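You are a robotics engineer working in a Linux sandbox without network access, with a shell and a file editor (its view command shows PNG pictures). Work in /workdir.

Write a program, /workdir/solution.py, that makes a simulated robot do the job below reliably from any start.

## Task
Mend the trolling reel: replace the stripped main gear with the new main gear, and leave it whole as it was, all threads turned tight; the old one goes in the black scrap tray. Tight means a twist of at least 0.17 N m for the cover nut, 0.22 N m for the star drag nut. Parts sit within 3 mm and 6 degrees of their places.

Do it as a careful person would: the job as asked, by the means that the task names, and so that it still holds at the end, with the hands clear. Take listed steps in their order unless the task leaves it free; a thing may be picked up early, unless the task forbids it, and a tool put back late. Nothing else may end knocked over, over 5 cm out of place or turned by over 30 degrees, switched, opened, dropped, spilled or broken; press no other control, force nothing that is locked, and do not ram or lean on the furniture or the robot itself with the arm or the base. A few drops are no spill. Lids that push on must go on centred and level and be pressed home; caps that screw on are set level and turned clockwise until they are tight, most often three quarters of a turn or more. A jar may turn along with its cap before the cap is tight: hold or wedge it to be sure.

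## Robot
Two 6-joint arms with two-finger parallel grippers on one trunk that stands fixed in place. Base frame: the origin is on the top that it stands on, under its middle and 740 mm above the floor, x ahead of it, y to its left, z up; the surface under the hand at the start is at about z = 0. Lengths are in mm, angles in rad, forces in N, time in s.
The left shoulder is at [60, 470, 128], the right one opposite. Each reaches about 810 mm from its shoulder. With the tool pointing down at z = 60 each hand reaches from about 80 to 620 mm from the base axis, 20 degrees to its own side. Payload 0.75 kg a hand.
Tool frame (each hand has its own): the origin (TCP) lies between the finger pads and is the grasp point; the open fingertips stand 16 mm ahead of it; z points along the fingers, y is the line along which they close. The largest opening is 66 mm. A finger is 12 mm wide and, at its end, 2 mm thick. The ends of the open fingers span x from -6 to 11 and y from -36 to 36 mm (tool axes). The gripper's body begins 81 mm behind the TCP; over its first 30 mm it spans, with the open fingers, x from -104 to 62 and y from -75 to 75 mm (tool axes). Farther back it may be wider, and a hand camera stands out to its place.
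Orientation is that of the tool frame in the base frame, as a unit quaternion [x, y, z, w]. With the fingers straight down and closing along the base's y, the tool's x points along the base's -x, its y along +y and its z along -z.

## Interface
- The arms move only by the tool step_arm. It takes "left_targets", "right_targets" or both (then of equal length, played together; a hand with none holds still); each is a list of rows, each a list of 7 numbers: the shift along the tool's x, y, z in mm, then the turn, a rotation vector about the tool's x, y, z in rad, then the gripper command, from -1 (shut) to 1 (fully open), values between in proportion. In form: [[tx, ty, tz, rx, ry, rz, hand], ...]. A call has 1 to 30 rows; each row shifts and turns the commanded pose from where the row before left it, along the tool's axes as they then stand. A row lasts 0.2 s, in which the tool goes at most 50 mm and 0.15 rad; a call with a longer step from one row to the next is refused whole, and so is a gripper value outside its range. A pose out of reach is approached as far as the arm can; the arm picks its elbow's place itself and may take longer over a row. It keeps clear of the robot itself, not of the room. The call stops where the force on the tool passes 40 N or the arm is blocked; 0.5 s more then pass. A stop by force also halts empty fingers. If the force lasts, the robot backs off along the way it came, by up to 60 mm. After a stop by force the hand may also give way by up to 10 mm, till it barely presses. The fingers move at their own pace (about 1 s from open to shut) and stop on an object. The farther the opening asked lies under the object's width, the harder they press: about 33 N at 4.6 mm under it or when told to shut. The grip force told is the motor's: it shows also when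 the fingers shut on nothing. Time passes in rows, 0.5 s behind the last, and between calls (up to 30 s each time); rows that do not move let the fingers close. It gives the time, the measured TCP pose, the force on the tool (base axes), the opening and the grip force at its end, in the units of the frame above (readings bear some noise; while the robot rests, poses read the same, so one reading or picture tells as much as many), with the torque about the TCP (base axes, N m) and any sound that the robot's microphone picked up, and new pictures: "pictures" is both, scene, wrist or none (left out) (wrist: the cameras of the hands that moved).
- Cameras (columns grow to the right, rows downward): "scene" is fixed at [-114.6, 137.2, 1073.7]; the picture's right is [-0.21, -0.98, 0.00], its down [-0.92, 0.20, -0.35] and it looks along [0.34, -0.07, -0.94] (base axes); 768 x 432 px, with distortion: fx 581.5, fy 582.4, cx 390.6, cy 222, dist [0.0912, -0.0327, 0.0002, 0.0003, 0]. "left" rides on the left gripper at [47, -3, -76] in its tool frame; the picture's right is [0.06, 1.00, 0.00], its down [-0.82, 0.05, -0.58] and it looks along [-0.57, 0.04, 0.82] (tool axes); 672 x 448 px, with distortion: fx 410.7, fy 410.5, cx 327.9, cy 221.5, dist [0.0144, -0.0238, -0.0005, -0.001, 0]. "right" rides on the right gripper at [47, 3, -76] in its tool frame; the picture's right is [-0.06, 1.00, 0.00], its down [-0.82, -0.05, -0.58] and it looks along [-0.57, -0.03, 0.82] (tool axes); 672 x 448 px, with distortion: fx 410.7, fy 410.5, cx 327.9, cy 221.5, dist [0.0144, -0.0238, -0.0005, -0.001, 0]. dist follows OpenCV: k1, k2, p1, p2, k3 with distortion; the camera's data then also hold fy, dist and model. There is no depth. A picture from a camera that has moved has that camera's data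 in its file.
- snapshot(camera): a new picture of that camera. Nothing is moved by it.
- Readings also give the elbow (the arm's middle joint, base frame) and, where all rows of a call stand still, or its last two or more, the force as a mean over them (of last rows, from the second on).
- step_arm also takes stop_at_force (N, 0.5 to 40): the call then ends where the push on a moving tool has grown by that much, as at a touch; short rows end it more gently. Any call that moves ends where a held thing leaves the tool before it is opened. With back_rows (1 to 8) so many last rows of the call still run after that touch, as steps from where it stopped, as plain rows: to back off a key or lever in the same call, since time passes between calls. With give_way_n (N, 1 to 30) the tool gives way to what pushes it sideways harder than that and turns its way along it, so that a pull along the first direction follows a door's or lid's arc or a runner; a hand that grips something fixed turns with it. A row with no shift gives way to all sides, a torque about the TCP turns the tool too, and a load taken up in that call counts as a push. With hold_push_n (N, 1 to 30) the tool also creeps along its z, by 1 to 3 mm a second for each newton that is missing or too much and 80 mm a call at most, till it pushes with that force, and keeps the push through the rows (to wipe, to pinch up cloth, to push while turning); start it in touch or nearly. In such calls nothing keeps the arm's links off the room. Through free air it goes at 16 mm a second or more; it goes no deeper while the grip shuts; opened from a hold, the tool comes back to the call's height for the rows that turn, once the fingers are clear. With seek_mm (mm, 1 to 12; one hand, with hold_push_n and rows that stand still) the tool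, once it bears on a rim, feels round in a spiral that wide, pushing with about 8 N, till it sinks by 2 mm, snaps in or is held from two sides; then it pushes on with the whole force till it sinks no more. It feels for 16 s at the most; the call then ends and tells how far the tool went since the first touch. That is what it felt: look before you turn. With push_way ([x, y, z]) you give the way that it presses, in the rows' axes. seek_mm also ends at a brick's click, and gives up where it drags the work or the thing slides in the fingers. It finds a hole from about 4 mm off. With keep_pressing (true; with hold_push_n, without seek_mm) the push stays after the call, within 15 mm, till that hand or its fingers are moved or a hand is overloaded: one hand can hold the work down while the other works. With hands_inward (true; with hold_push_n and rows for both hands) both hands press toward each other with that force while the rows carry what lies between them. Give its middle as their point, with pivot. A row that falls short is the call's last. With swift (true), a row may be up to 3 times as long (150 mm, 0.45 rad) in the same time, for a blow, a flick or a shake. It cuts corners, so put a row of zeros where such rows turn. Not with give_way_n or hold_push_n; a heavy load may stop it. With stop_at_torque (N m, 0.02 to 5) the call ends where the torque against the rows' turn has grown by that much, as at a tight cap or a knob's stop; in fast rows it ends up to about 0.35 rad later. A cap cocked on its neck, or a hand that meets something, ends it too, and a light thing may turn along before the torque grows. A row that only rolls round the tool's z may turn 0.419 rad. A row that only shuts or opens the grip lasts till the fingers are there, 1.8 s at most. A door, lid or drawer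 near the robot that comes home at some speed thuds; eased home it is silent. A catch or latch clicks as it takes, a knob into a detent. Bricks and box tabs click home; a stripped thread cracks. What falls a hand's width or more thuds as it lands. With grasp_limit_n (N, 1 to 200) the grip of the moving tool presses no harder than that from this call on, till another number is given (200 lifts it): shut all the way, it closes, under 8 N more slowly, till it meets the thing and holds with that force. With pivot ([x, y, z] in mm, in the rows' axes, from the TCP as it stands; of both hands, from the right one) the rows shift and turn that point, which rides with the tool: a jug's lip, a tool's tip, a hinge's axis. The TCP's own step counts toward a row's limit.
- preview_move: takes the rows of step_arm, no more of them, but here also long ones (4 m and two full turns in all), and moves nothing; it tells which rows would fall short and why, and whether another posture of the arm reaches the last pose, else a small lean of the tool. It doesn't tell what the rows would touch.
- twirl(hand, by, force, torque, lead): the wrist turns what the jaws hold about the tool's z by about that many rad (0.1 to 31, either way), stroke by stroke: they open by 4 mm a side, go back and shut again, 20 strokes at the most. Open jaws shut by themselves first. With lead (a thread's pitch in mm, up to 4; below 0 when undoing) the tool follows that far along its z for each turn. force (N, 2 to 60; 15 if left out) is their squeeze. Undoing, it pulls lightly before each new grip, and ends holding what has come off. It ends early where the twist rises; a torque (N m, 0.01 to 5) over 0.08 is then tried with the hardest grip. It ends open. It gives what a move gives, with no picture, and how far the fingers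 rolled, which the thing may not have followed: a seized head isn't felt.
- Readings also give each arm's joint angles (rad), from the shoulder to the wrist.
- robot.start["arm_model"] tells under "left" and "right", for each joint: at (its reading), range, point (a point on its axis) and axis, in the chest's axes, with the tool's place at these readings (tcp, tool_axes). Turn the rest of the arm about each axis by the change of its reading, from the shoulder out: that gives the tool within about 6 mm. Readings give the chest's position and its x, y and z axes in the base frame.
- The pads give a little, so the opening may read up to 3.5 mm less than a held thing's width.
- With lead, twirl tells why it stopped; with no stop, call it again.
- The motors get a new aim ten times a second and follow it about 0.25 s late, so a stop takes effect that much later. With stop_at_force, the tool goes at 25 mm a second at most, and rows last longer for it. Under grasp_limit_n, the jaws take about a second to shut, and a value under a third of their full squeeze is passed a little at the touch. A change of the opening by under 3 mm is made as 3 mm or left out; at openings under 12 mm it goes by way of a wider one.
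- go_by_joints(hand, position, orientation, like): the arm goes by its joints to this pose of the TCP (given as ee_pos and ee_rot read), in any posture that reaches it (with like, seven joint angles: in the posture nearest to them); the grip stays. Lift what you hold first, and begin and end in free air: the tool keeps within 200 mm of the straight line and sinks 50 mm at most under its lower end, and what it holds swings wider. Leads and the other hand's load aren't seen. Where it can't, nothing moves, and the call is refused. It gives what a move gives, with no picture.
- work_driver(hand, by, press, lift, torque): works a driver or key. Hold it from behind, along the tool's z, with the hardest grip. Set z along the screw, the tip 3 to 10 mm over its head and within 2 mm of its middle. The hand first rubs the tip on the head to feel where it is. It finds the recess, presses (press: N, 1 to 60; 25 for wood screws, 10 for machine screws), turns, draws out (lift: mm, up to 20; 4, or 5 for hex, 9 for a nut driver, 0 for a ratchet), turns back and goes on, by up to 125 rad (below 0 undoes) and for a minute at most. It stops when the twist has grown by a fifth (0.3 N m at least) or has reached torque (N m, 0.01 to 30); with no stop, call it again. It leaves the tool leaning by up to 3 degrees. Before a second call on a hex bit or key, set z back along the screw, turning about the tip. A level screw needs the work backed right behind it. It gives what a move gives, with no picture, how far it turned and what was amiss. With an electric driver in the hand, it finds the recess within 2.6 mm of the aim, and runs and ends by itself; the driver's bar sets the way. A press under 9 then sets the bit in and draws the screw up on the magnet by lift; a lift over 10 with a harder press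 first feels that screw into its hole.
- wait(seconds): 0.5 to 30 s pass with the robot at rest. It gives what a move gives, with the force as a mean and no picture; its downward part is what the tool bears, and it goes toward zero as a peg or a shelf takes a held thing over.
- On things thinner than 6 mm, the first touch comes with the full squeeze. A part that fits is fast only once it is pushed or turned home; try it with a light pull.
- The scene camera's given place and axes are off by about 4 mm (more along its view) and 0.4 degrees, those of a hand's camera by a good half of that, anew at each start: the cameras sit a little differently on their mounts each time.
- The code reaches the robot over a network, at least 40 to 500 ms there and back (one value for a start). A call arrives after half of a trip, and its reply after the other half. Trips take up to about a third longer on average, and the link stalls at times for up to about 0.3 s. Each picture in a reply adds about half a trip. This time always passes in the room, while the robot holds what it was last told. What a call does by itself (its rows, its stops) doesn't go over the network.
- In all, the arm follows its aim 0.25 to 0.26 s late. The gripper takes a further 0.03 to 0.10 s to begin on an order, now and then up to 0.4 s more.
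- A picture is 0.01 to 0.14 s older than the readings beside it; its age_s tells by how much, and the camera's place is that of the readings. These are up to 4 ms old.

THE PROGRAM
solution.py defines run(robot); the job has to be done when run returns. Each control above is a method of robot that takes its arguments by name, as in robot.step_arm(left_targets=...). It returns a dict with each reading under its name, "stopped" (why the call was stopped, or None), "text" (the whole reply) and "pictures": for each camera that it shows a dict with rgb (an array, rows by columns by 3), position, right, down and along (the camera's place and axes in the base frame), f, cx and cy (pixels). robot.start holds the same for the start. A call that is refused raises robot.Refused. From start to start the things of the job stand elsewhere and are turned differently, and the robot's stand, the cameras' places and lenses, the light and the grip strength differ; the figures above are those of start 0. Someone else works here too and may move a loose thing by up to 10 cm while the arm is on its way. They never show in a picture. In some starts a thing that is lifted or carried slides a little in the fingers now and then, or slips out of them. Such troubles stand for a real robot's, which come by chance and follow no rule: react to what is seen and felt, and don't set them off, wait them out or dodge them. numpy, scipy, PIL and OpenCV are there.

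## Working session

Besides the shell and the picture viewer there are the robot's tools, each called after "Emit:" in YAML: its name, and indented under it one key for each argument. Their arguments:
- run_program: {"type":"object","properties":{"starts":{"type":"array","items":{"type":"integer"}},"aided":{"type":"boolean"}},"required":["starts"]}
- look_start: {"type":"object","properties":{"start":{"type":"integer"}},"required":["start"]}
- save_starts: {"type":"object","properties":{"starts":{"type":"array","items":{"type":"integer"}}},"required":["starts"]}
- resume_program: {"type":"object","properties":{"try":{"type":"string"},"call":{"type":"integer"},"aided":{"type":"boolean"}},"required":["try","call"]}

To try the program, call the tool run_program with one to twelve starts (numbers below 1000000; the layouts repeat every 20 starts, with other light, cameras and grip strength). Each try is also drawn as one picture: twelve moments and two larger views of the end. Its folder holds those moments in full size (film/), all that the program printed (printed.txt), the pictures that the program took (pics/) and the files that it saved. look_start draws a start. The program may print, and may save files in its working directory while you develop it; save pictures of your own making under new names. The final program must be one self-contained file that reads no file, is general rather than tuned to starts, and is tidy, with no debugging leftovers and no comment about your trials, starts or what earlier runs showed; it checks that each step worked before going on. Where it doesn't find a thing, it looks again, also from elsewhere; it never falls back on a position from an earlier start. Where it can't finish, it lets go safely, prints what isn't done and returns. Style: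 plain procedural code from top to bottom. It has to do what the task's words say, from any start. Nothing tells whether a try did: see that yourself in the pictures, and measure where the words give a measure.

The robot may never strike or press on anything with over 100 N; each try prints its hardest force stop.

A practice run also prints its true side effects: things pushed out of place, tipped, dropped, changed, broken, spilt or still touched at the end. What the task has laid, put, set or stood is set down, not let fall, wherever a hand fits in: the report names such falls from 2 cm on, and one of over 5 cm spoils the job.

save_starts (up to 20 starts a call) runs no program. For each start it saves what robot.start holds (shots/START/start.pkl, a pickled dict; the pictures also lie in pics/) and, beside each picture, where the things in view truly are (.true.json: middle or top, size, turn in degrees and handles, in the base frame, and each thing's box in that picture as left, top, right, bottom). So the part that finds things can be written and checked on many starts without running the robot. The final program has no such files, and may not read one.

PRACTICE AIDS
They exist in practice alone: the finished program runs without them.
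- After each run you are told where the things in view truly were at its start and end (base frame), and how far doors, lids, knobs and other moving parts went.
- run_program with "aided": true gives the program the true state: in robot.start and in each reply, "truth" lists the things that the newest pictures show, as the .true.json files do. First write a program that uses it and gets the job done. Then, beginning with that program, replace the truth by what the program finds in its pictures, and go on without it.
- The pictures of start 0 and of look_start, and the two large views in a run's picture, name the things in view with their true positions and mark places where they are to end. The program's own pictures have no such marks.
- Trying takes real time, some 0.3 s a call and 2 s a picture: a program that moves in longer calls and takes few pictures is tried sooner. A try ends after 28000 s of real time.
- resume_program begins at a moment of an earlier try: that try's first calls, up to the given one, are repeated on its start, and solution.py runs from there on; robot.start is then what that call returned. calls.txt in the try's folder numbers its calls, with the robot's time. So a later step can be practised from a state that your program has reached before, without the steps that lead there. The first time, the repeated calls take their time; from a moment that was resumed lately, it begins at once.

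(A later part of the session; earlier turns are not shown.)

```bash
cd /workdir/dev; cat see.py plan.py
```

```text
from ctl import *


# ---------------------------------------------------------------- seeing things where they are expected

REEL_TOP = frame((0, 0, 150))
WIDE = (10, 10, 8, 8, 6, 6, 4, 4, 3, 3, 2, 2)  # the sigmas of a fit, from a rough guess
NEAR = (6, 6, 4, 3, 3, 2, 2, 1.5, 1.5)  # and from a good one


def look(robot, arm):
    """A picture from the hand, with the camera's true pose and what the fingers and their load hide."""
    cam, tool = dict(robot.snapshot(camera=arm['side'])['pictures'][arm['side']]), inv(arm['mount'])
    cam['q'] = inverse(arm['chain'], camera_pose(cam) @ inv(arm['given mount']), arm['q'])
    cam['T'] = true_pose(arm, cam['q']) @ arm['mount']
    cam['fingers'] = fingers_at(tool, arm['width'])
    cam['hand'] = cam['fingers'] + ([(SHAPES[arm['held']], tool @ arm['hold'])] if arm['held'] else [])
    return cam


def hiding(cam, items):
    """The hand and a list of (solids, pose), in the camera's frame."""
    return cam['hand'] + [(solids, inv(cam['T']) @ T) for solids, T in items]


def grid(reach, step):
    """Level shifts of up to reach."""
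    a = np.arange(-(reach // step), reach // step + 1) * step
    shifts = np.stack(np.meshgrid(a, a, [0.0]), -1).reshape(-1, 3)
    return shifts[norm(shifts, axis=1) <= reach]


def heights(low, high):
    """Upright shifts."""
    return np.outer(np.arange(low, high + 0.1, 0.75), (0, 0, 1))


def best_match(cam, solids, P, shifts, turns, others, tint=None):
    """The pose P, shifted and turned about the upright so that it suits the picture best."""
    view = inv(cam['T'])
    turned = [frame(P[:3, 3], turn) @ frame(-P[:3, 3]) @ P for turn in turns]
    scores = [scan(cam, solids, view @ Q, shifts @ view[:3, :3].T, 3, others, tint) for Q in turned]
    k, i = np.unravel_index(np.argmax(scores), np.shape(scores))
    return frame(shifts[i]) @ turned[k]


def learn(arm, q, seen, H, moved):
    """A Kalman step on the arm's errors and the reel's place, from the reel's top as seen in the camera's frame.
    moved: how far the reel may have gone since the last look. Tells whether what was seen is credible."""
    def miss(x):
        top = arm['reel'] @ frame(x[12:15], x[15]) @ REEL_TOP
        return untwist(inv(seen) @ inv(true_pose(arm, q, x[:12]) @ arm['mount']) @ top)

    P = arm['doubt'] + np.diag(np.r_[np.zeros(12), moved, moved, min(moved / 3, 0.7), moved / 80] ** 2)
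    x = np.r_[arm['errors'], 0, 0, 0, 0]
    r = miss(x)
    J = np.transpose([(miss(x + 1e-4 * d) - r) / 1e-4 for d in np.eye(16)])
    S = inv(J @ P @ J.T + inv(H) + np.diag(np.square([.3, .3, .3, .003, .003, .003])))
    dbg('surprise', round(r @ S @ r, 1))  #D
    if r @ S @ r > 60:
        return False
    K = P @ J.T @ S
    x -= K @ r
    arm['doubt'] = P - K @ J @ P
    arm['errors'], arm['reel'] = x[:12], arm['reel'] @ frame(x[12:15], x[15])
    return True


def fit_reel(job, arm, cam, name, moved, tilt):
    """Fits the reel without the named part in a picture, and learns from it. tilt: how far the camera may be tilted
    against what is known. Tells whether the reel was there."""
    view, top = inv(cam['T']), arm['reel'] @ REEL_TOP
    solids = placed(reel_shape(job, name), inv(REEL_TOP))
    unsure = {lost: PARTS[lost]['seat'] for lost in job['last'] if lost in PARTS}
    if name:
        unsure[name] = job['on'][name]
    others = hiding(cam, [(SHAPES[part], arm['reel'] @ P) for part, P in unsure.items()])
    spread = [8, 8, 8, tilt, tilt, 0.05]
    seen, score, H = fit_pose(cam, solids, view @ top, NEAR, spread, others)
    dbg('see', name, 0, round(score, 2), untwist(inv(view @ top) @ seen) * (1, 1, 1, 57, 57, 57))  #D
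    if moved > 5 or (score < 0.7 and not arm['held']):
        guess = best_match(cam, solids, top, grid(24 + moved, 2.0), (-0.1, -0.05, 0, 0.05, 0.1), others)
        other = fit_pose(cam, solids, view @ guess, WIDE, spread, others)
        dbg('see', name, 24, round(other[1], 2), untwist(inv(view @ top) @ other[0]) * (1, 1, 1, 57, 57, 57))  #D
        if other[1] > score + 0.01:
            (seen, score, H), moved = other, max(moved, 12)
    return score > 0.56 and learn(arm, cam['q'], seen, H, moved)


def fit_on_shaft(job, arm, cam, name):
    """Finds how high on its shaft a part sits and how it is turned. Tells whether it was there."""
    solids, period = SHAPES[name], PARTS[name]['period']
    others = hiding(cam, [(reel_shape(job, name), arm['reel'])])
    turns = np.arange(-period / 2, period / 2, 0.04) if period and name != 'cover' else (0,)
    guess = best_match(cam, solids, arm['reel'] @ job['on'][name], heights(-4.5, 4.5), turns, others)
    spread = [0.3, 0.3, 2, 0.01, 0.01, 0.05 if period else 0.001]
    seen, score, _ = fit_pose(cam, solids, inv(cam['T']) @ guess, NEAR, spread, others)
    P = inv(arm['reel']) @ cam['T'] @ seen
    dbg('fitted', name, round(score, 2), untwist(inv(PARTS[name]['seat']) @ P) * (1, 1, 1, 57, 57, 57))  #D
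    if score > 0.6:
        job['on'][name] = frame((*PARTS[name]['seat'][:2, 3], P[2, 3]), yaw_of(P))
    return score > 0.6


def see_reel(robot, job, arm, name=None, moved=1.5):
    """Finds the reel in a new picture, and then by itself the named part on it. Tells whether they were there."""
    cam = look(robot, arm)
    found = fit_reel(job, arm, cam, name, moved, 0.05)
    if not found and arm['calibrated']:
        found = fit_reel(job, arm, cam, name, 12, 0.002)
    cam['T'] = true_pose(arm, cam['q']) @ arm['mount']
    found = found and (not name or fit_on_shaft(job, arm, cam, name))
    keep(cam, job, arm)  #D
    return found


def check_on_shaft(robot, job, arm, name):
    """Makes sure that a part is on its shaft; if it isn't, it counts as lost."""
    if not any(see_reel(robot, job, arm, name) for _ in range(2)):
        job['last'][name] = (arm['reel'] @ job['on'].pop(name))[:3, 3]
        raise Trouble('the %s is not seen on the reel' % TITLES[name])


def seated(job, name):
    """Tells whether a part was seen at the height of its seat, which is then taken for exact."""
    P, seat = job['on'][name], PARTS[name]['seat']
    if abs(P[2, 3] - seat[2, 3]) > 4.5:
        return False
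    job['on'][name] = frame(seat[:3, 3], yaw_of(P))
    return True


def see_held(robot, arm):
    """Finds how the part sits in the fingers, in which it may have slid."""
    cam, shape, hold = look(robot, arm), SHAPES[arm['held']], arm['hold']
    tool, solids = inv(arm['mount']), placed(shape, hold)
    seen, score, _ = fit_pose(cam, solids, tool, NEAR, [0.25, 0.2, 0.4, .003, .005, .01], cam['fingers'])
    slid = inv(cam['T']) @ best_match(cam, shape, cam['T'] @ tool @ hold, heights(-9, 3.75), (0,), cam['fingers'])
    other, match, _ = fit_pose(cam, solids, slid @ inv(hold), NEAR, [0.25, 0.2, 1.5, .003, .03, .01], cam['fingers'])
    dbg('held', arm['held'], round(score, 2), untwist(inv(tool) @ seen) * (1, 1, 1, 57, 57, 57), 'MOVED' if match > score + 0.05 else '', round(match, 2), untwist(inv(tool) @ other) * (1, 1, 1, 57, 57, 57))  #D
    if match > score + 0.05:
        seen, score = other, match
    if score > 0.6:
        arm['hold'] = inv(tool) @ seen @ hold
    keep(cam, DEV['job'], arm, 'held', [(arm['held'], tool @ arm['hold'])])  #D


def fit_lying(cam, solids, P, others, tilt, sigmas=NEAR):
    """Fits a thing that lies at about P and may be tilted by that much more. Gives its pose and how well it fits."""
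    middle, spread = frame(np.mean(bounds(solids, P), 0)), [8, 8, 1 + 15 * tilt, tilt, tilt, 0.1]
    seen, score, _ = fit_pose(cam, placed(solids, inv(middle) @ P), inv(cam['T']) @ middle, sigmas, spread, others)
    return cam['T'] @ seen @ inv(middle) @ P, score


def refit(job, arm, cam, name, P, reach):
    """The best fit (score, pose) in a picture of a thing that lies within reach of P."""
    others, upright, fits = hiding(cam, things(job, arm, name)), P[2, 2] > 0.95, []
    turns = (0,) if P[2, 2] > 0.999 and RESTS[name][0] == 0 else (-0.1, 0, 0.1)
    for guess in (P, best_match(cam, SHAPES[name], P, grid(reach, 1.5), turns, cam['hand'], TINTS[name])):
        if upright:
            Q, score = fit_lying(cam, SHAPES[name], levelled(guess), others, 0.005)
            fits.append((score, levelled(Q)))
        if name != 'tray':
            Q, score = fit_lying(cam, SHAPES[name], guess, others, 0.08)
            fits.append((score - 0.07 * upright, Q))
    return max(fits, key=first)


def turned_over(name, P):
    return P @ twist([0, 0, bounds(SHAPES[name], frame())[1][2], np.pi, 0, 0])


def right_way_up(cam, name, P):
    """The pose P of a cap or a star that rests on one of its ends, turned over if the picture tells so.
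    The cap's underside has a dark bore, the star's a chamfered one."""
    upright = P[2, 2] > 0
    top = inv(cam['T']) @ (turned_over(name, P) if upright else P)
    if name == 'cap':
        rings = [np.float32(project(cam, apply(top, ring(r, 0))).T[:, None]) for r in (1.5, 6)]
        middle, rim = (np.median(cv2.remap(cam['rgb'][..., 0], *uv, cv2.INTER_LINEAR)) for uv in rings)
        dbg('bore', round(middle / rim, 2), P[2, 2].round(1))  #D
        wrong = middle < 0.72 * rim if upright else middle > 0.88 * rim
    else:
        chamfer = placed([bore(5.6, 0)], top)[0]['edges']
        *_, w, share = edge_misses(cam, chamfer[:, :3], chamfer[:, 3:6], 0.8)
        dbg('chamfer', round(w.sum() / share.sum(), 2), P[2, 2].round(1))  #D
        wrong = w.sum() > 0.12 * share.sum() if upright else w.sum() < 0.07 * share.sum()
    return turned_over(name, P) if wrong else P


def in_the_air(job, solids, P):
    """Whether a thing at P would rest neither on the table nor on anything known."""
    return bounds(solids, P)[0][2] > 12 and not collide([(solids, P)], things(job, job['right']), 10)


def see_lying(robot, job, arm, name, reach):
    """Finds a thing within reach of where it is thought to lie; if it isn't there, it counts as lost.
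    Tells how far off it was."""
    cam, P = look(robot, arm), job['lying'].pop(name)
    score, Q = refit(job, arm, cam, name, P, reach)
    if name == 'nut' and abs(P[2, 2]) > 0.9:
        other = refit(job, arm, cam, name, turned_over(name, P), reach)
        dbg('nutway', round(score, 2), round(other[0], 2))  #D
        if other[0] > score + 0.04:
            score, Q = other
    dbg('part', name, round(score, 2), gap(P, Q) * (1, 1, 1, 57, 57, 57), Q[:3, 3])  #D
    keep(cam, job, arm, 'part', [(name, inv(cam['T']) @ Q)])  #D
    if score < 0.62 or in_the_air(job, SHAPES[name], Q):
        job['last'][name] = P[:3, 3]
        raise Trouble('the %s is not where it was' % TITLES[name])
    if name in ('cap', 'star') and abs(Q[2, 2]) > 0.9:
        Q = right_way_up(cam, name, Q)
    job['lying'][name] = Q
    return norm(Q[:3, 3] - P[:3, 3]) + 50 * norm(Q[:3, 2] - P[:3, 2])
from see import *


# ---------------------------------------------------------------- choosing ways, grips and places

LEANS = np.radians([-35, 49])  # how far the hand can lean when it grips; above 0 with its camera on the low side
UPRIGHT, ON_SIDE, UPSIDE_DOWN = range(3)


def overhang(arm):
    """How far the fingers, or what they hold, reach below the TCP."""
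    T = wanted(arm)
    return max(TIP, T[2, 3] - bounds(SHAPES[arm['held']], T @ arm['hold'])[0][2]) if arm['held'] else TIP


def over_table(arm):
    """The height at which the TCP passes over what lies on the table."""
    return 65 + overhang(arm)


def over_reel(job, arm):
    """The height at which the TCP passes over the reel."""
    return (218 if 'crank' in job['on'] else 205) + overhang(arm)


def by_reel(arm, points, lean=0.0):
    room = (200 if arm['held'] == 'cover' else 165) + 150 * np.sin(lean)
    return norm(points[..., :2] - arm['reel'][:2, 3], axis=-1) < room


def above(job, arm, T):
    """T, raised to where the hand is free to move and turn."""
    z = over_reel(job, arm) if by_reel(arm, T[:3, 3], lean_of(T)) else over_table(arm)
    return raised(T, max(0, z + 20 * (lean_of(T) > 0.2) - T[2, 3]))


def travel(robot, job, arm, T):
    """Goes to T, as low as the things on the way allow, and upright between the two ends."""
    if lean_of(wanted(arm)) > 0.2:
        rise_to(robot, arm, above(job, arm, wanted(arm))[2, 3])
        move(robot, arm, down(wanted(arm)[:3, 3], heading_of(wanted(arm))))
    start, end = wanted(arm), above(job, arm, T)
    path = np.linspace(start[:3, 3], end[:3, 3], 41)
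    near = by_reel(arm, path)
    if norm((end - start)[:2, 3]) > 25 or lean_of(T) > 0.2:
        rise_to(robot, arm, over_reel(job, arm) if near.any() else over_table(arm))
        if near.any() and not near[-1]:
            move(robot, arm, down((*path[near][-1, :2], wanted(arm)[2, 3]), heading_of(T)))
        if lean_of(T) > 0.2:
            move(robot, arm, down(end[:3, 3], heading_of(T)))
        if end[2, 3] > T[2, 3] + 4:
            move(robot, arm, end)
    move(robot, arm, T)


def go_home(robot, arm):
    home = down((300, arm['shoulder'][1], 300), 0)
    if np.abs(gap(wanted(arm), home)).max() > 1:
        rise_to(robot, arm, CLEAR)
        move(robot, arm, home)


def has_room(job, arm, T, width, margin, without=None):
    """Whether the hand, open that far and with what it holds, can come to T from above and from behind."""
    def hits(P):
        load = [(SHAPES[arm['held']], raised(P, 2) @ arm['hold'])] if arm['held'] else []
        return collide(fingers_at(P, width) + [(HOUSING, P)] + load, obstacles, margin)

    obstacles, back = things(job, arm, without) + job['fixed'] + job['barred'], backed(T, 55)
    if hits(T) or posture(arm, T) is None or posture(arm, back) is None:
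        return False
    top = within_reach(arm, above(job, arm, back), 45 if lean_of(T) > 0.2 else 120)
    if top is None:
        return False
    way = line(T, back, 20) + line(back, top, 30) + (line(T, above(job, arm, T), 30) if arm['held'] else [])
    return not any(hits(P) for P in way)


def grasp(name, turn=0.0):
    """The tool's pose in the frame of a part that it holds from straight above."""
    return down((0, 0, PARTS[name]['tips']), np.pi + PARTS[name]['turn'] + turn) @ frame((-PAD, 0, -TIP))


def slanted_grips(P, pinches, sway):
    """Grips at the pinches of a part at P that the hand can lean to, with its fingers out of level by an amount in the
    range sway. Those come first from which the part is most easily stood up."""
    for pitch in sorted(np.radians(np.arange(-180, 180, 4)), key=lambda a: max(-a / LEANS)):
        leaned = twist([0, 0, 0, 0, pitch, 0]) @ frame((-PAD, 0, 4.5 - TIP))
        for pinch, width in pinches:
            G = pinch @ leaned
            slant, cant, dip = P[2] @ G[:, :3]
            if dip < -0.55 and sway[0] <= abs(cant) < sway[1] and np.sin(LEANS[0]) <= -slant <= np.sin(LEANS[1]):
                yield P, G, width, False


def grips(arm, name, P):
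    """Ways to grip a part that lies at P, the best first: its pose, the tool's pose in its frame, the width,
    and whether that is the straight grip."""
    part = PARTS[name]
    if P[2, 2] > 0.999:
        best = bearing(arm, P[:3, 3]) - heading_of(P @ grasp(name))
        turns = np.arange(0, TURN - 0.01, part['period']) if part['period'] else best + np.arange(24) * TURN / 24
        for turn in sorted(turns, key=lambda a: abs(wrap(a - best))):
            yield P @ frame(yaw=turn), grasp(name), part['width'], True
    yield from slanted_grips(P, part['pinches'], (0, 0.22))
    yield from slanted_grips(P, part['pinches'], (0.22, 0.65))
    yield from slanted_grips(P, part['faces'], (0, 0.4))


def can_close(job, arm, name, P, T, width, opening):
    """Whether the open hand at T clears a part at P and what that lies on, and meets nothing else on closing."""
    hand = fingers_at(T, opening) + [(HOUSING, T)]
    closing = [item for w in np.arange(width, opening, 8) for item in fingers_at(T, w)]
    return (min(bounds(*item)[0][2] for item in hand) > bounds(SHAPES[name], P)[0][2] + 0.5
            and not collide(hand, [(HOLLOW_SHAPES[name], P)], 0.5) and not collide(closing, things(job, arm, name), -1))


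def choose_grip(job, arm, name):
    """The first of the grips for which there is room, if need be with little to spare, or None."""
    part, least = PARTS[name], 13 if name == 'star' else 5
    for spare, margin in ((part['opening'] - part['width'], 2), (least + 4, 0), (least, -1)):
        for P, G, width, straight in grips(arm, name, job['lying'][name]):
            opening = min(OPEN, width + spare)
            if can_close(job, arm, name, P, P @ G, width, opening) and has_room(job, arm, P @ G, opening, margin, name):
                return dict(P=P, G=G, width=width, opening=opening, straight=straight)
    return None


def best_rest(name, hold):
    """The best way (UPRIGHT, ON_SIDE, UPSIDE_DOWN) to set down a part so held, and how the tool is turned for it."""
    leaned = [DOWN @ twist([0, 0, 0, 0, -lean, 0]) for lean in np.radians(np.arange(-45, 63))]
    leaned = [T for T in leaned if bounds(HOUSING, T)[0][2] > bounds(SHAPES[name], T @ hold)[0][2] + 8]
    tilts = np.arccos(np.clip([(T @ hold)[2, 2] for T in leaned], -1, 1))
    on_side = 1.37 if name in ('old', 'new') else np.pi / 2  # a gear on its rim tends to fall toward its hub
    for rest, tilt in ((UPRIGHT, 0), (ON_SIDE, on_side), (UPSIDE_DOWN, np.pi)):
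        k = np.argmin(np.abs(tilts - tilt) + [0.1 * lean_of(T) for T in leaned])
        if abs(tilts[k] - tilt) < 0.24:
            break
    if name == 'crank' and rest == UPSIDE_DOWN:  # set down on the edges of its knobs, it rolls onto its side
        return ON_SIDE, leaned[k] @ twist([0, 0, 0, 0.85, 0, 0])
    return rest, leaned[k]


def placing(arm, T, spot):
    """The tool, turned like T, where the part that it holds rests with its middle over spot."""
    low, high = bounds(SHAPES[arm['held']], T @ arm['hold'])
    return frame(spot - (*(low + high)[:2] / 2, low[2])) @ T


def settled(name, P):
    """The pose into which a part that is let go at P tips."""
    tilt, way = np.arccos(np.clip(P[2, 2], -1, 1)), np.arctan2(P[1, 2], P[0, 2])
    rest = min(np.radians(list(RESTS[name])), key=lambda a: abs(a - tilt))
    Q = frame(yaw=way) @ twist([0, 0, 0, 0, rest - tilt, 0]) @ frame(yaw=-way) @ P
    (low, high), (new_low, new_high) = bounds(SHAPES[name], P), bounds(SHAPES[name], Q)
    return frame((*(low + high - new_low - new_high)[:2] / 2, low[2] - new_low[2])) @ Q


def choose_place(job, arm, spot, reach, margin):
    """The tool's pose and the free place, within reach of spot, at which to set the held part down. That is upright if
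    the grip allows it, and else so that the right hand can take it again and turn it further."""
    def goes_on(P):
        grip = choose_grip(dict(job, lying={**job['lying'], name: P}), dict(right, held=None), name)
        return grip and (grip['straight'] or best_rest(name, inv(grip['G']))[0] < rest)

    name, right = arm['held'], job['right']
    rest, leaned = best_rest(name, arm['hold'])
    held = leaned @ arm['hold']
    for p in spot + sorted(grid(reach, 15 if rest == UPRIGHT else 30), key=norm):
        if abs(p[1]) > 660 or not 190 < radius(right, p) < 570:
            continue
        if rest == ON_SIDE:
            yaws = bearing(right, p) - np.arctan2(held[1, 2], held[0, 2]) + np.array([1.6, -1.6, 1.2, -1.2])
        else:
            best = bearing(arm, p) - (heading_of(held @ grasp(name)) if name == 'cover' else 0)
            yaws = best + 0.2 * np.array(sorted(range(-10, 11), key=abs))
        for yaw in yaws:
            T = placing(arm, frame(yaw=yaw) @ leaned, p)
            if has_room(job, arm, T, arm['opening'], margin):
                if goes_on(settled(name, T @ arm['hold'])):
                    return T, p
                if rest != ON_SIDE:
                    break
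    raise Trouble('there is no room to set the %s down' % TITLES[name])
```

```bash
cd /workdir/dev; cat find.py main.py
```

```text
from plan import *


# ---------------------------------------------------------------- searching for things

HINT, LIKELY, SURE = 0.12, 0.24, 0.35  # scores of a search
LOOKOUT = 285.0  # the height from which a hand looks over the table
SWEEP = ((300, -520), (230, -280), (230, -40), (230, 230), (300, 500))  # places from which it sees all of it


def resting(name, solids, tilt, yaw):
    """The pose in which a thing, tilted by that many degrees, rests on z = 0 with its middle over the origin."""
    T = frame(yaw=yaw) @ twist([0, 0, 0, np.radians(tilt), 0, 0]) @ frame(yaw=ROLLS.get((name, tilt), 0))
    low, high = bounds(solids, T)
    return frame((*-(low + high)[:2] / 2, -low[2])) @ T


def places(known, name, near, reach, step):
    """Points round near on which a thing may rest: on the table, for a part also on the known things and its shaft."""
    p = grid(reach, step) + (*near[:2], 0)
    p = p[(p[:, 0] > -120) & (p[:, 0] < 620) & (np.abs(p[:, 1]) < 720)]
    if name not in PARTS:
        return p
    sky = np.array([*near[:2], 1e5])
    depth = depth_along([(solids, frame(-sky) @ T) for solids, T in known], p - sky)
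    p[:, 2] = sky[2] * (1 - np.minimum(depth, 1))
    seat = PARTS[name]['seat']
    x, y, _ = np.mean(bounds(SHAPES[name], seat), 0)
    shaft = apply(known[0][1], [(x, y, z) for z in np.arange(seat[2, 3], shaft_top(name) + step, step)])
    return np.vstack([p, shaft[norm(shaft[:, :2] - near[:2], axis=1) < reach]])


def rough_matches(cam, solids, name, spots, spread, step):
    """Poses at the spots in which a thing, lying in any of its ways, suits the picture best; no two of them alike."""
    view, size = inv(cam['T']), np.ptp(bounds(solids, frame()), axis=0).max()
    cells = np.unique(spots // (24 * step), axis=0, return_inverse=True)[1].ravel()
    matches, best = [], []
    for tilt, period in RESTS[name].items():
        for yaw in np.arange(0, np.radians(period) + 1e-3, min(4 * step / size, 0.4)) - np.radians(period) / 2:
            R = resting(name, solids, tilt, yaw)
            for at in (spots[cells == cell] for cell in set(cells)):
                shifts = (at - at.mean(0)) @ view[:3, :3].T
                scores = scan(cam, solids, view @ frame(at.mean(0)) @ R, shifts, spread, tint=TINTS[name])
                matches.append((scores.max(), frame(at[scores.argmax()]) @ R))
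    for _, P in sorted(matches, key=first, reverse=True):
        if len(best) < 12 and all(norm(gap(P, Q) * (1, 1, 1, 40, 40, 40)) > 12 for Q in best):
            best.append(P)
    return best


def odds_of(job, name, solids, P):
    """How credible it is that a thing lies at P, from 0 to 1."""
    known, thing = things(job, job['right']), [(solids, P)]
    doubts = ((0.0, collide(thing, job['fixed'], -6)),
              (0.4, in_the_air(job, solids, P)),
              (0.5, sunk(solids, inv(known[0][1]) @ P, SHAPES['reel'][0]) > 8),
              (0.7, collide(thing, known[1:], -6)),  # these may have been pushed aside
              (0.7, P[2, 2] < -0.9 and name not in ('nut', 'cover')))  # an underside has fewer edges to fit
    return np.prod([odds for odds, holds in doubts if holds])


def search(cam, job, name, near, reach):
    """Looks over a picture for a thing within reach of near. Gives (score, pose) of what may be it, the best first."""
    def judged(P, tilt, odds=1.0):
        P, fit = fit_lying(cam, solids, P, others, tilt, WIDE if spread > 4 else NEAR)
        odds *= odds_of(job, name, solids, P) if known else 1
        return odds * fit * scan(cam, solids, view @ P, np.zeros((1, 3)), 2, others, TINTS[name])[0], P

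    view, pixel = inv(cam['T']), norm(cam['T'][:3, 3] - near) / cam['f']
    solids = reel_shape(job) if name == 'reel' else (FAR_SHAPES if pixel > 0.7 else NEAR_SHAPES)[name]
    known = [] if name == 'reel' else things(job, job['right'])
    others, size = hiding(cam, known + job['fixed']), np.ptp(bounds(solids, frame()), axis=0)
    spread = int(np.clip(size.max() / pixel / 30, 3, 8))
    spots = places(known, name, near, reach, spread * pixel)
    p = apply(view, spots + (0, 0, size.min() / 2))
    shown = in_view(cam, p) & (p[:, 2] > 50)
    spots = spots[shown][depth_along(others if name in PARTS else [], p[shown]) > 1 - size.min() / p[shown, 2]]
    guesses = rough_matches(cam, solids, name, spots, spread, spread * pixel)
    found = [judged(P, 0.06 if name in PARTS else 0.005) for P in guesses]
    if name in ('crank', 'star', 'cover'):  # these are wide enough to lie propped up on something
        found += [judged(judged(P, 0.3)[1], 0.3, 0.9) for _, P in sorted(found, key=first)[-5:]]
    found.sort(key=first, reverse=True)
    dbg('search', name, *['%.2f %s %d;' % (s, P[:3, 3].round(), np.degrees(np.arccos(min(1, P[2, 2])))) for s, P in found[:3]], 'cpu', round(time.process_time()))  #D
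    keep(cam, job, job['right'], 'search ' + name, [(name, view @ P) for _, P in found[:1]], near=near, reach=reach)  #D
    return found


def arm_for(job, p):
    return job['left' if p[1] > 110 else 'right']


def other_arm(job, arm):
    return job['left' if arm is job['right'] else 'right']


def calibrate(robot, job, arm):
    """Looks at the reel from several sides, to learn where it stands and how the arm's readings err."""
    stands = (((15, -35, 262), -0.9), ((20, 0, 255), 0), ((15, 20, 255), 0.7), ((0, -30, 245), -1.5))
    side = frame() if arm['side'] == 'right' else frame((-40, 0, 0), np.pi)
    good = 0
    rise_to(robot, arm, CLEAR)
    for n, (p, turn) in enumerate(stands):
        move(robot, arm, arm['reel'] @ side @ down(p, np.pi + turn))
        if n == 0:
            feel_slack(robot, arm)
        good += see_reel(robot, job, arm, moved=1.5 if good else 12)
    dbg('errors', np.degrees(arm['errors'][:6]), arm['errors'][6:9], arm['reel'][:3, 3])  #D
    if good < 3:
        raise Trouble('the reel is not where it was seen')
    arm['calibrated'] = True


def take_turn(robot, job, arm):
    """Makes way for an arm and, if it hasn't yet, lets it learn its errors from the reel."""
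    go_home(robot, other_arm(job, arm))
    if job['right']['calibrated'] and not arm['calibrated']:
        arm['reel'] = job['right']['reel']
        calibrate(robot, job, arm)


def view_of(robot, job, p, turn, lowest=LOOKOUT):
    """A picture of the place p, looking that far off the arm's own way, from as low down to lowest as there is room."""
    arm = arm_for(job, p)
    take_turn(robot, job, arm)
    arm['grip'] = OPEN
    for z in (*np.arange(p[2] + lowest, CLEAR, 40), LOOKOUT):
        ahead = 47 - 0.36 * (z + 76 - p[2])  # puts p in the gap between the fingers
        T = within_reach(arm, frame((*p[:2], z), bearing(arm, p) + turn) @ down((ahead, 0, 0), 0))
        if T is None:
            continue
        if z < LOOKOUT and has_room(job, arm, T, OPEN, 25):
            travel(robot, job, arm, T)
            break
        if z == LOOKOUT and not collide([(HOUSING, T)], job['fixed'] + job['barred'], 10):
            rise_to(robot, arm, CLEAR)
            move(robot, arm, T)
    return look(robot, arm)


def views(robot, job, name):
    """Pictures in which to search, each with the place and reach to search: round where the thing was last,
    then from the scene camera, then all over the table."""
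    turns = (0, 1.5, -1.5, 2.7)
    if name in job['last']:
        for turn in turns:
            yield view_of(robot, job, job['last'][name] * (1, 1, 0.5), turn), job['last'][name] * (1, 1, 0), 260
    go_home(robot, job['left'])
    go_home(robot, job['right'])
    cam = robot.snapshot(camera='scene')['pictures']['scene']
    yield dict(cam, T=camera_pose(cam), hand=[]), np.array([250.0, 0, 0]), 700 if name in PARTS else 480
    for turn in turns[:3]:
        for x, y in sorted(SWEEP, key=lambda p: abs(p[1] - (230 if name == 'new' else -100))):
            yield view_of(robot, job, np.array([x, y, 0.0]), turn), np.array([x, y, 0.0]), 260


def find_reel(robot, job, name):
    """Finds the reel and, unless it stands where it was known to stand, has the right arm learn its errors from it."""
    left, right = job['left'], job['right']
    for cam, near, reach in views(robot, job, name):
        found = search(cam, job, name, near, reach)
        if not found or found[0][0] < 0.2:
            continue
        P = found[0][1]
        if right['calibrated'] and norm(gap(P, right['reel']) * (1, 1, 0, 0, 0, 100)) < 16:
            return
        left['reel'] = right['reel'] = frame((*P[:2, 3], 0), yaw_of(P))
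        left['calibrated'] = right['calibrated'] = False
        go_home(robot, left)
        try:
            calibrate(robot, job, right)
            return
        except Trouble:  # it was something else
            continue
    raise Trouble('the reel is nowhere to be seen')


def find_leaflet(robot, job, name):
    """Notes where the leaflet stands, if there is one, so as to keep clear of it."""
    for cam, near, reach in views(robot, job, name):
        blank = cv2.morphologyEx(cam['rgb'], cv2.MORPH_CLOSE, np.ones((15, 15)))  # wipes out its printed lines
        found = search(dict(cam, rgb=blank), job, name, near, reach)
        if found and found[0][0] > 0.18:
            dbg('LEAFLET', apply(found[0][1], (96.5, 0, 0)), np.degrees(yaw_of(found[0][1])), tr(NAMES['leaflet']))  #D
            job['fixed'].append((LEAFLET_STAND, levelled(found[0][1])))
            return


def look_closely(robot, job, name, p):
    """Searches for a thing at p from close by, and from several sides unless it is plain at once.
    Gives (score, pose) of the best find, which counts for more if every view bears it out."""
    found, size = [], np.ptp(bounds(SHAPES[name], frame()), axis=0).max()
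    for turn in (0.8, -0.8, 0):
        cam = view_of(robot, job, p, turn, max(100, 1.4 * size))
        found += search(cam, job, name, p, 50)[:1] or [(0.0, frame(p))]
        if found[-1][0] > SURE:
            return found[-1]
    best, P = max(found, key=first)
    least = min(score if norm(gap(P, Q)[:3]) < 8 else 0 for score, Q in found)
    return max(best, 1.4 * least), P


def note_place(job, name, P):
    """Notes a thing that was found at P as being on its shaft, or else as lying there."""
    job['last'].pop(name, None)
    dbg('LOCATED', name, P[:3, 3], P[:3, 2], 'truth', tr(NAMES[name]))  #D
    if name in PARTS:
        on, seat, period = inv(job['right']['reel']) @ P, PARTS[name]['seat'], PARTS[name]['period']
        if norm((on - seat)[:2, 3]) < 5 and on[2, 3] > seat[2, 3] - 5 and on[2, 2] > 0.93:
            job['on'][name] = frame((*seat[:2, 3], on[2, 3]), wrap(yaw_of(on), period) if period else 0)
            return
    job['lying'][name] = levelled(P) if P[2, 2] > 0.98 else P


def locate(robot, job, name):
    """Finds a thing, makes sure of it from close by, and notes where it is."""
    hints, checked, best = [], [np.full(3, np.inf)], (LIKELY, None)
    for cam, near, reach in views(robot, job, name):
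        hints += [(score, np.mean(bounds(SHAPES[name], P), 0)) for score, P in search(cam, job, name, near, reach)]
        for _ in range(2):
            hints = [(score, p) for score, p in hints if score > HINT and norm(p - checked, axis=1).min() > 30]
            if hints and best[0] < SURE:
                checked.append(max(hints, key=first)[1])
                best = max(best, look_closely(robot, job, name, checked[-1]), key=first)
        if best[0] >= SURE:
            break
    if best[1] is None:
        raise Trouble('the %s is nowhere to be seen' % TITLES[name])
    note_place(job, name, best[1])
from work import *


# ---------------------------------------------------------------- the job

def take_off(robot, job, name):
    fetch(robot, job, name)
    lay_aside(robot, job, job['right'])


def scrap(robot, job, name):
    """Lays a part in the scrap tray, after a last look at the tray from above it."""
    def aim():
        spot = job['lying']['tray'][:3, 3] + (0, 0, 4)
        return choose_place(dict(job, barred=job['barred'][:1]), arm, spot, 20, 1)

    arm = job['right']
    if 'tray' not in job['lying']:
        locate(robot, job, 'tray')
    fetch(robot, job, name)
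    travel(robot, job, arm, raised(aim()[0], 60))
    see_lying(robot, job, arm, 'tray', 20)
    set_down(robot, job, arm, *aim())
    see_lying(robot, job, arm, 'tray', 10)
    low, high = bounds(SHAPES[name], inv(job['lying']['tray']) @ job['lying'][name])
    if max(*-low[:2], *high[:2]) > 68 or high[2] > 32:
        raise Trouble('the %s does not lie in the scrap tray' % TITLES[name])


def put_back(robot, job, name):
    fetch(robot, job, name)
    (screw_on if PARTS[name]['tight'] else put_on)(robot, job, job['right'], name)


def put_down(robot, job, arm):
    """Lays aside what a hand holds or, failing that, lowers it from the hand's home until it bears on something."""
    try:
        lay_aside(robot, job, arm)
    except Trouble:
        if not arm['held']:
            raise
        go_home(robot, arm)
        rise(robot, arm, over_table(arm) - wanted(arm)[2, 3], 25)
        while wanted(arm)[2, 3] > overhang(arm) - 20 and not step_down(robot, arm, 4):
            pass
        job['last'][arm['held']] = true_pose(arm)[:3, 3]


def free_hands(robot, job):
    """After a mishap: puts down what a hand still holds, opens the fingers and lifts the hands."""
    for arm in (job['left'], job['right']):
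        anchor(robot, arm)
        if arm['held']:
            put_down(robot, job, arm)
        open_up(robot, arm)
        if arm['read'][2, 3] < 200:
            try_move(robot, arm, backed(wanted(arm), 40), 8)
        rise_to(robot, arm, CLEAR, 15)
        set_grip(robot, arm, OPEN)


def find_reel_again(robot, job):
    """Makes sure that the reel still stands where it stood."""
    right = job['right']
    if right['calibrated']:
        take_turn(robot, job, right)
        move(robot, right, right['reel'] @ down((20, 0, 255), np.pi))
        if see_reel(robot, job, right):
            return
    job['last']['reel'] = right['reel'][:3, 3]
    find_reel(robot, job, 'reel')


def find_tray_again(robot, job):
    """Notes the place of the scrap tray anew, since a falling part can push it."""
    if 'tray' in job['lying']:
        P = job['lying']['tray']
        score, P = refit(job, job['right'], view_of(robot, job, P[:3, 3], 0.8, 190), 'tray', P, 40)
        dbg('tray', round(score, 2), gap(job['lying']['tray'], P) * (1, 1, 1, 57, 57, 57), P[:3, 3], tr(NAMES['tray']))  #D
        if score > 0.72:
            job['lying']['tray'] = P


def attempt(robot, job, step, name):
    """Does one step, starting it afresh after a mishap. Tells whether it got done."""
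    for tries in range(7):
        try:
            if tries:
                free_hands(robot, job)
            if tries and step is not find_reel:
                find_reel_again(robot, job)
                find_tray_again(robot, job)
            step(robot, job, name)
            return True
        except (Trouble, robot.Refused) as trouble:
            print('Mishap: %s.' % trouble)
            dbg('TROUBLE', trouble, true_pose(job['right'])[:3, 3])  #D
            for arm in (job['left'], job['right']):
                if arm['slipped']:
                    job['last'][arm['slipped']], arm['slipped'] = true_pose(arm)[:3, 3], None
    return False


def withdraw(robot, job):
    try:
        free_hands(robot, job)
        go_home(robot, job['left'])
        go_home(robot, job['right'])
    except (Trouble, robot.Refused) as trouble:
        print('The hands could not be drawn back: %s.' % trouble)


STACK = ('drum', 'cover', 'nut', 'sleeve', 'star', 'crank', 'cap')  # what sits over the main gear, from the bottom up
STEPS = [(find_reel, 'reel', 'find the %s'),
         (find_leaflet, 'leaflet', 'find the %s'),
         (locate, 'tray', 'find the %s'),
         *[(take_off, name, 'take off the %s') for name in reversed(STACK)],
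         (scrap, 'old', 'put the %s in the scrap tray'),
         *[(put_back, name, 'fit the %s') for name in ('new', *STACK)]]


def run(robot):
    robot = Counting(robot)  #D
    left, right = new_arm(robot, 'left'), new_arm(robot, 'right')
    # on: the parts on the reel, in its frame. lying: things on the table. last: where a lost thing was last.
    # fixed: the robot's body and the leaflet. barred: other space to keep out of.
    job = dict(left=left, right=right, on={name: PARTS[name]['seat'] for name in (*reversed(STACK), 'old')},
               lying={}, last={}, barred=[(BEHIND_MAST, frame())],
               fixed=[(MAST, frame()), *[(UNDER_SHOULDER, frame(arm['shoulder'])) for arm in (left, right)]])
    job = DEV['job'] = resumed(robot) or job  #D
    for k, (step, name, _) in enumerate(STEPS):
        if skip(job, k): continue  #D
        if not attempt(robot, job, step, name):
            print('Not done: %s.' % '; '.join(words % TITLES[thing] for _, thing, words in STEPS[k:]))
            break
        job['done'] = k + 1; checkpoint(job, step.__name__ + ' ' + name)  #D
    else:
        print('The reel is mended.')
    withdraw(robot, job)
```

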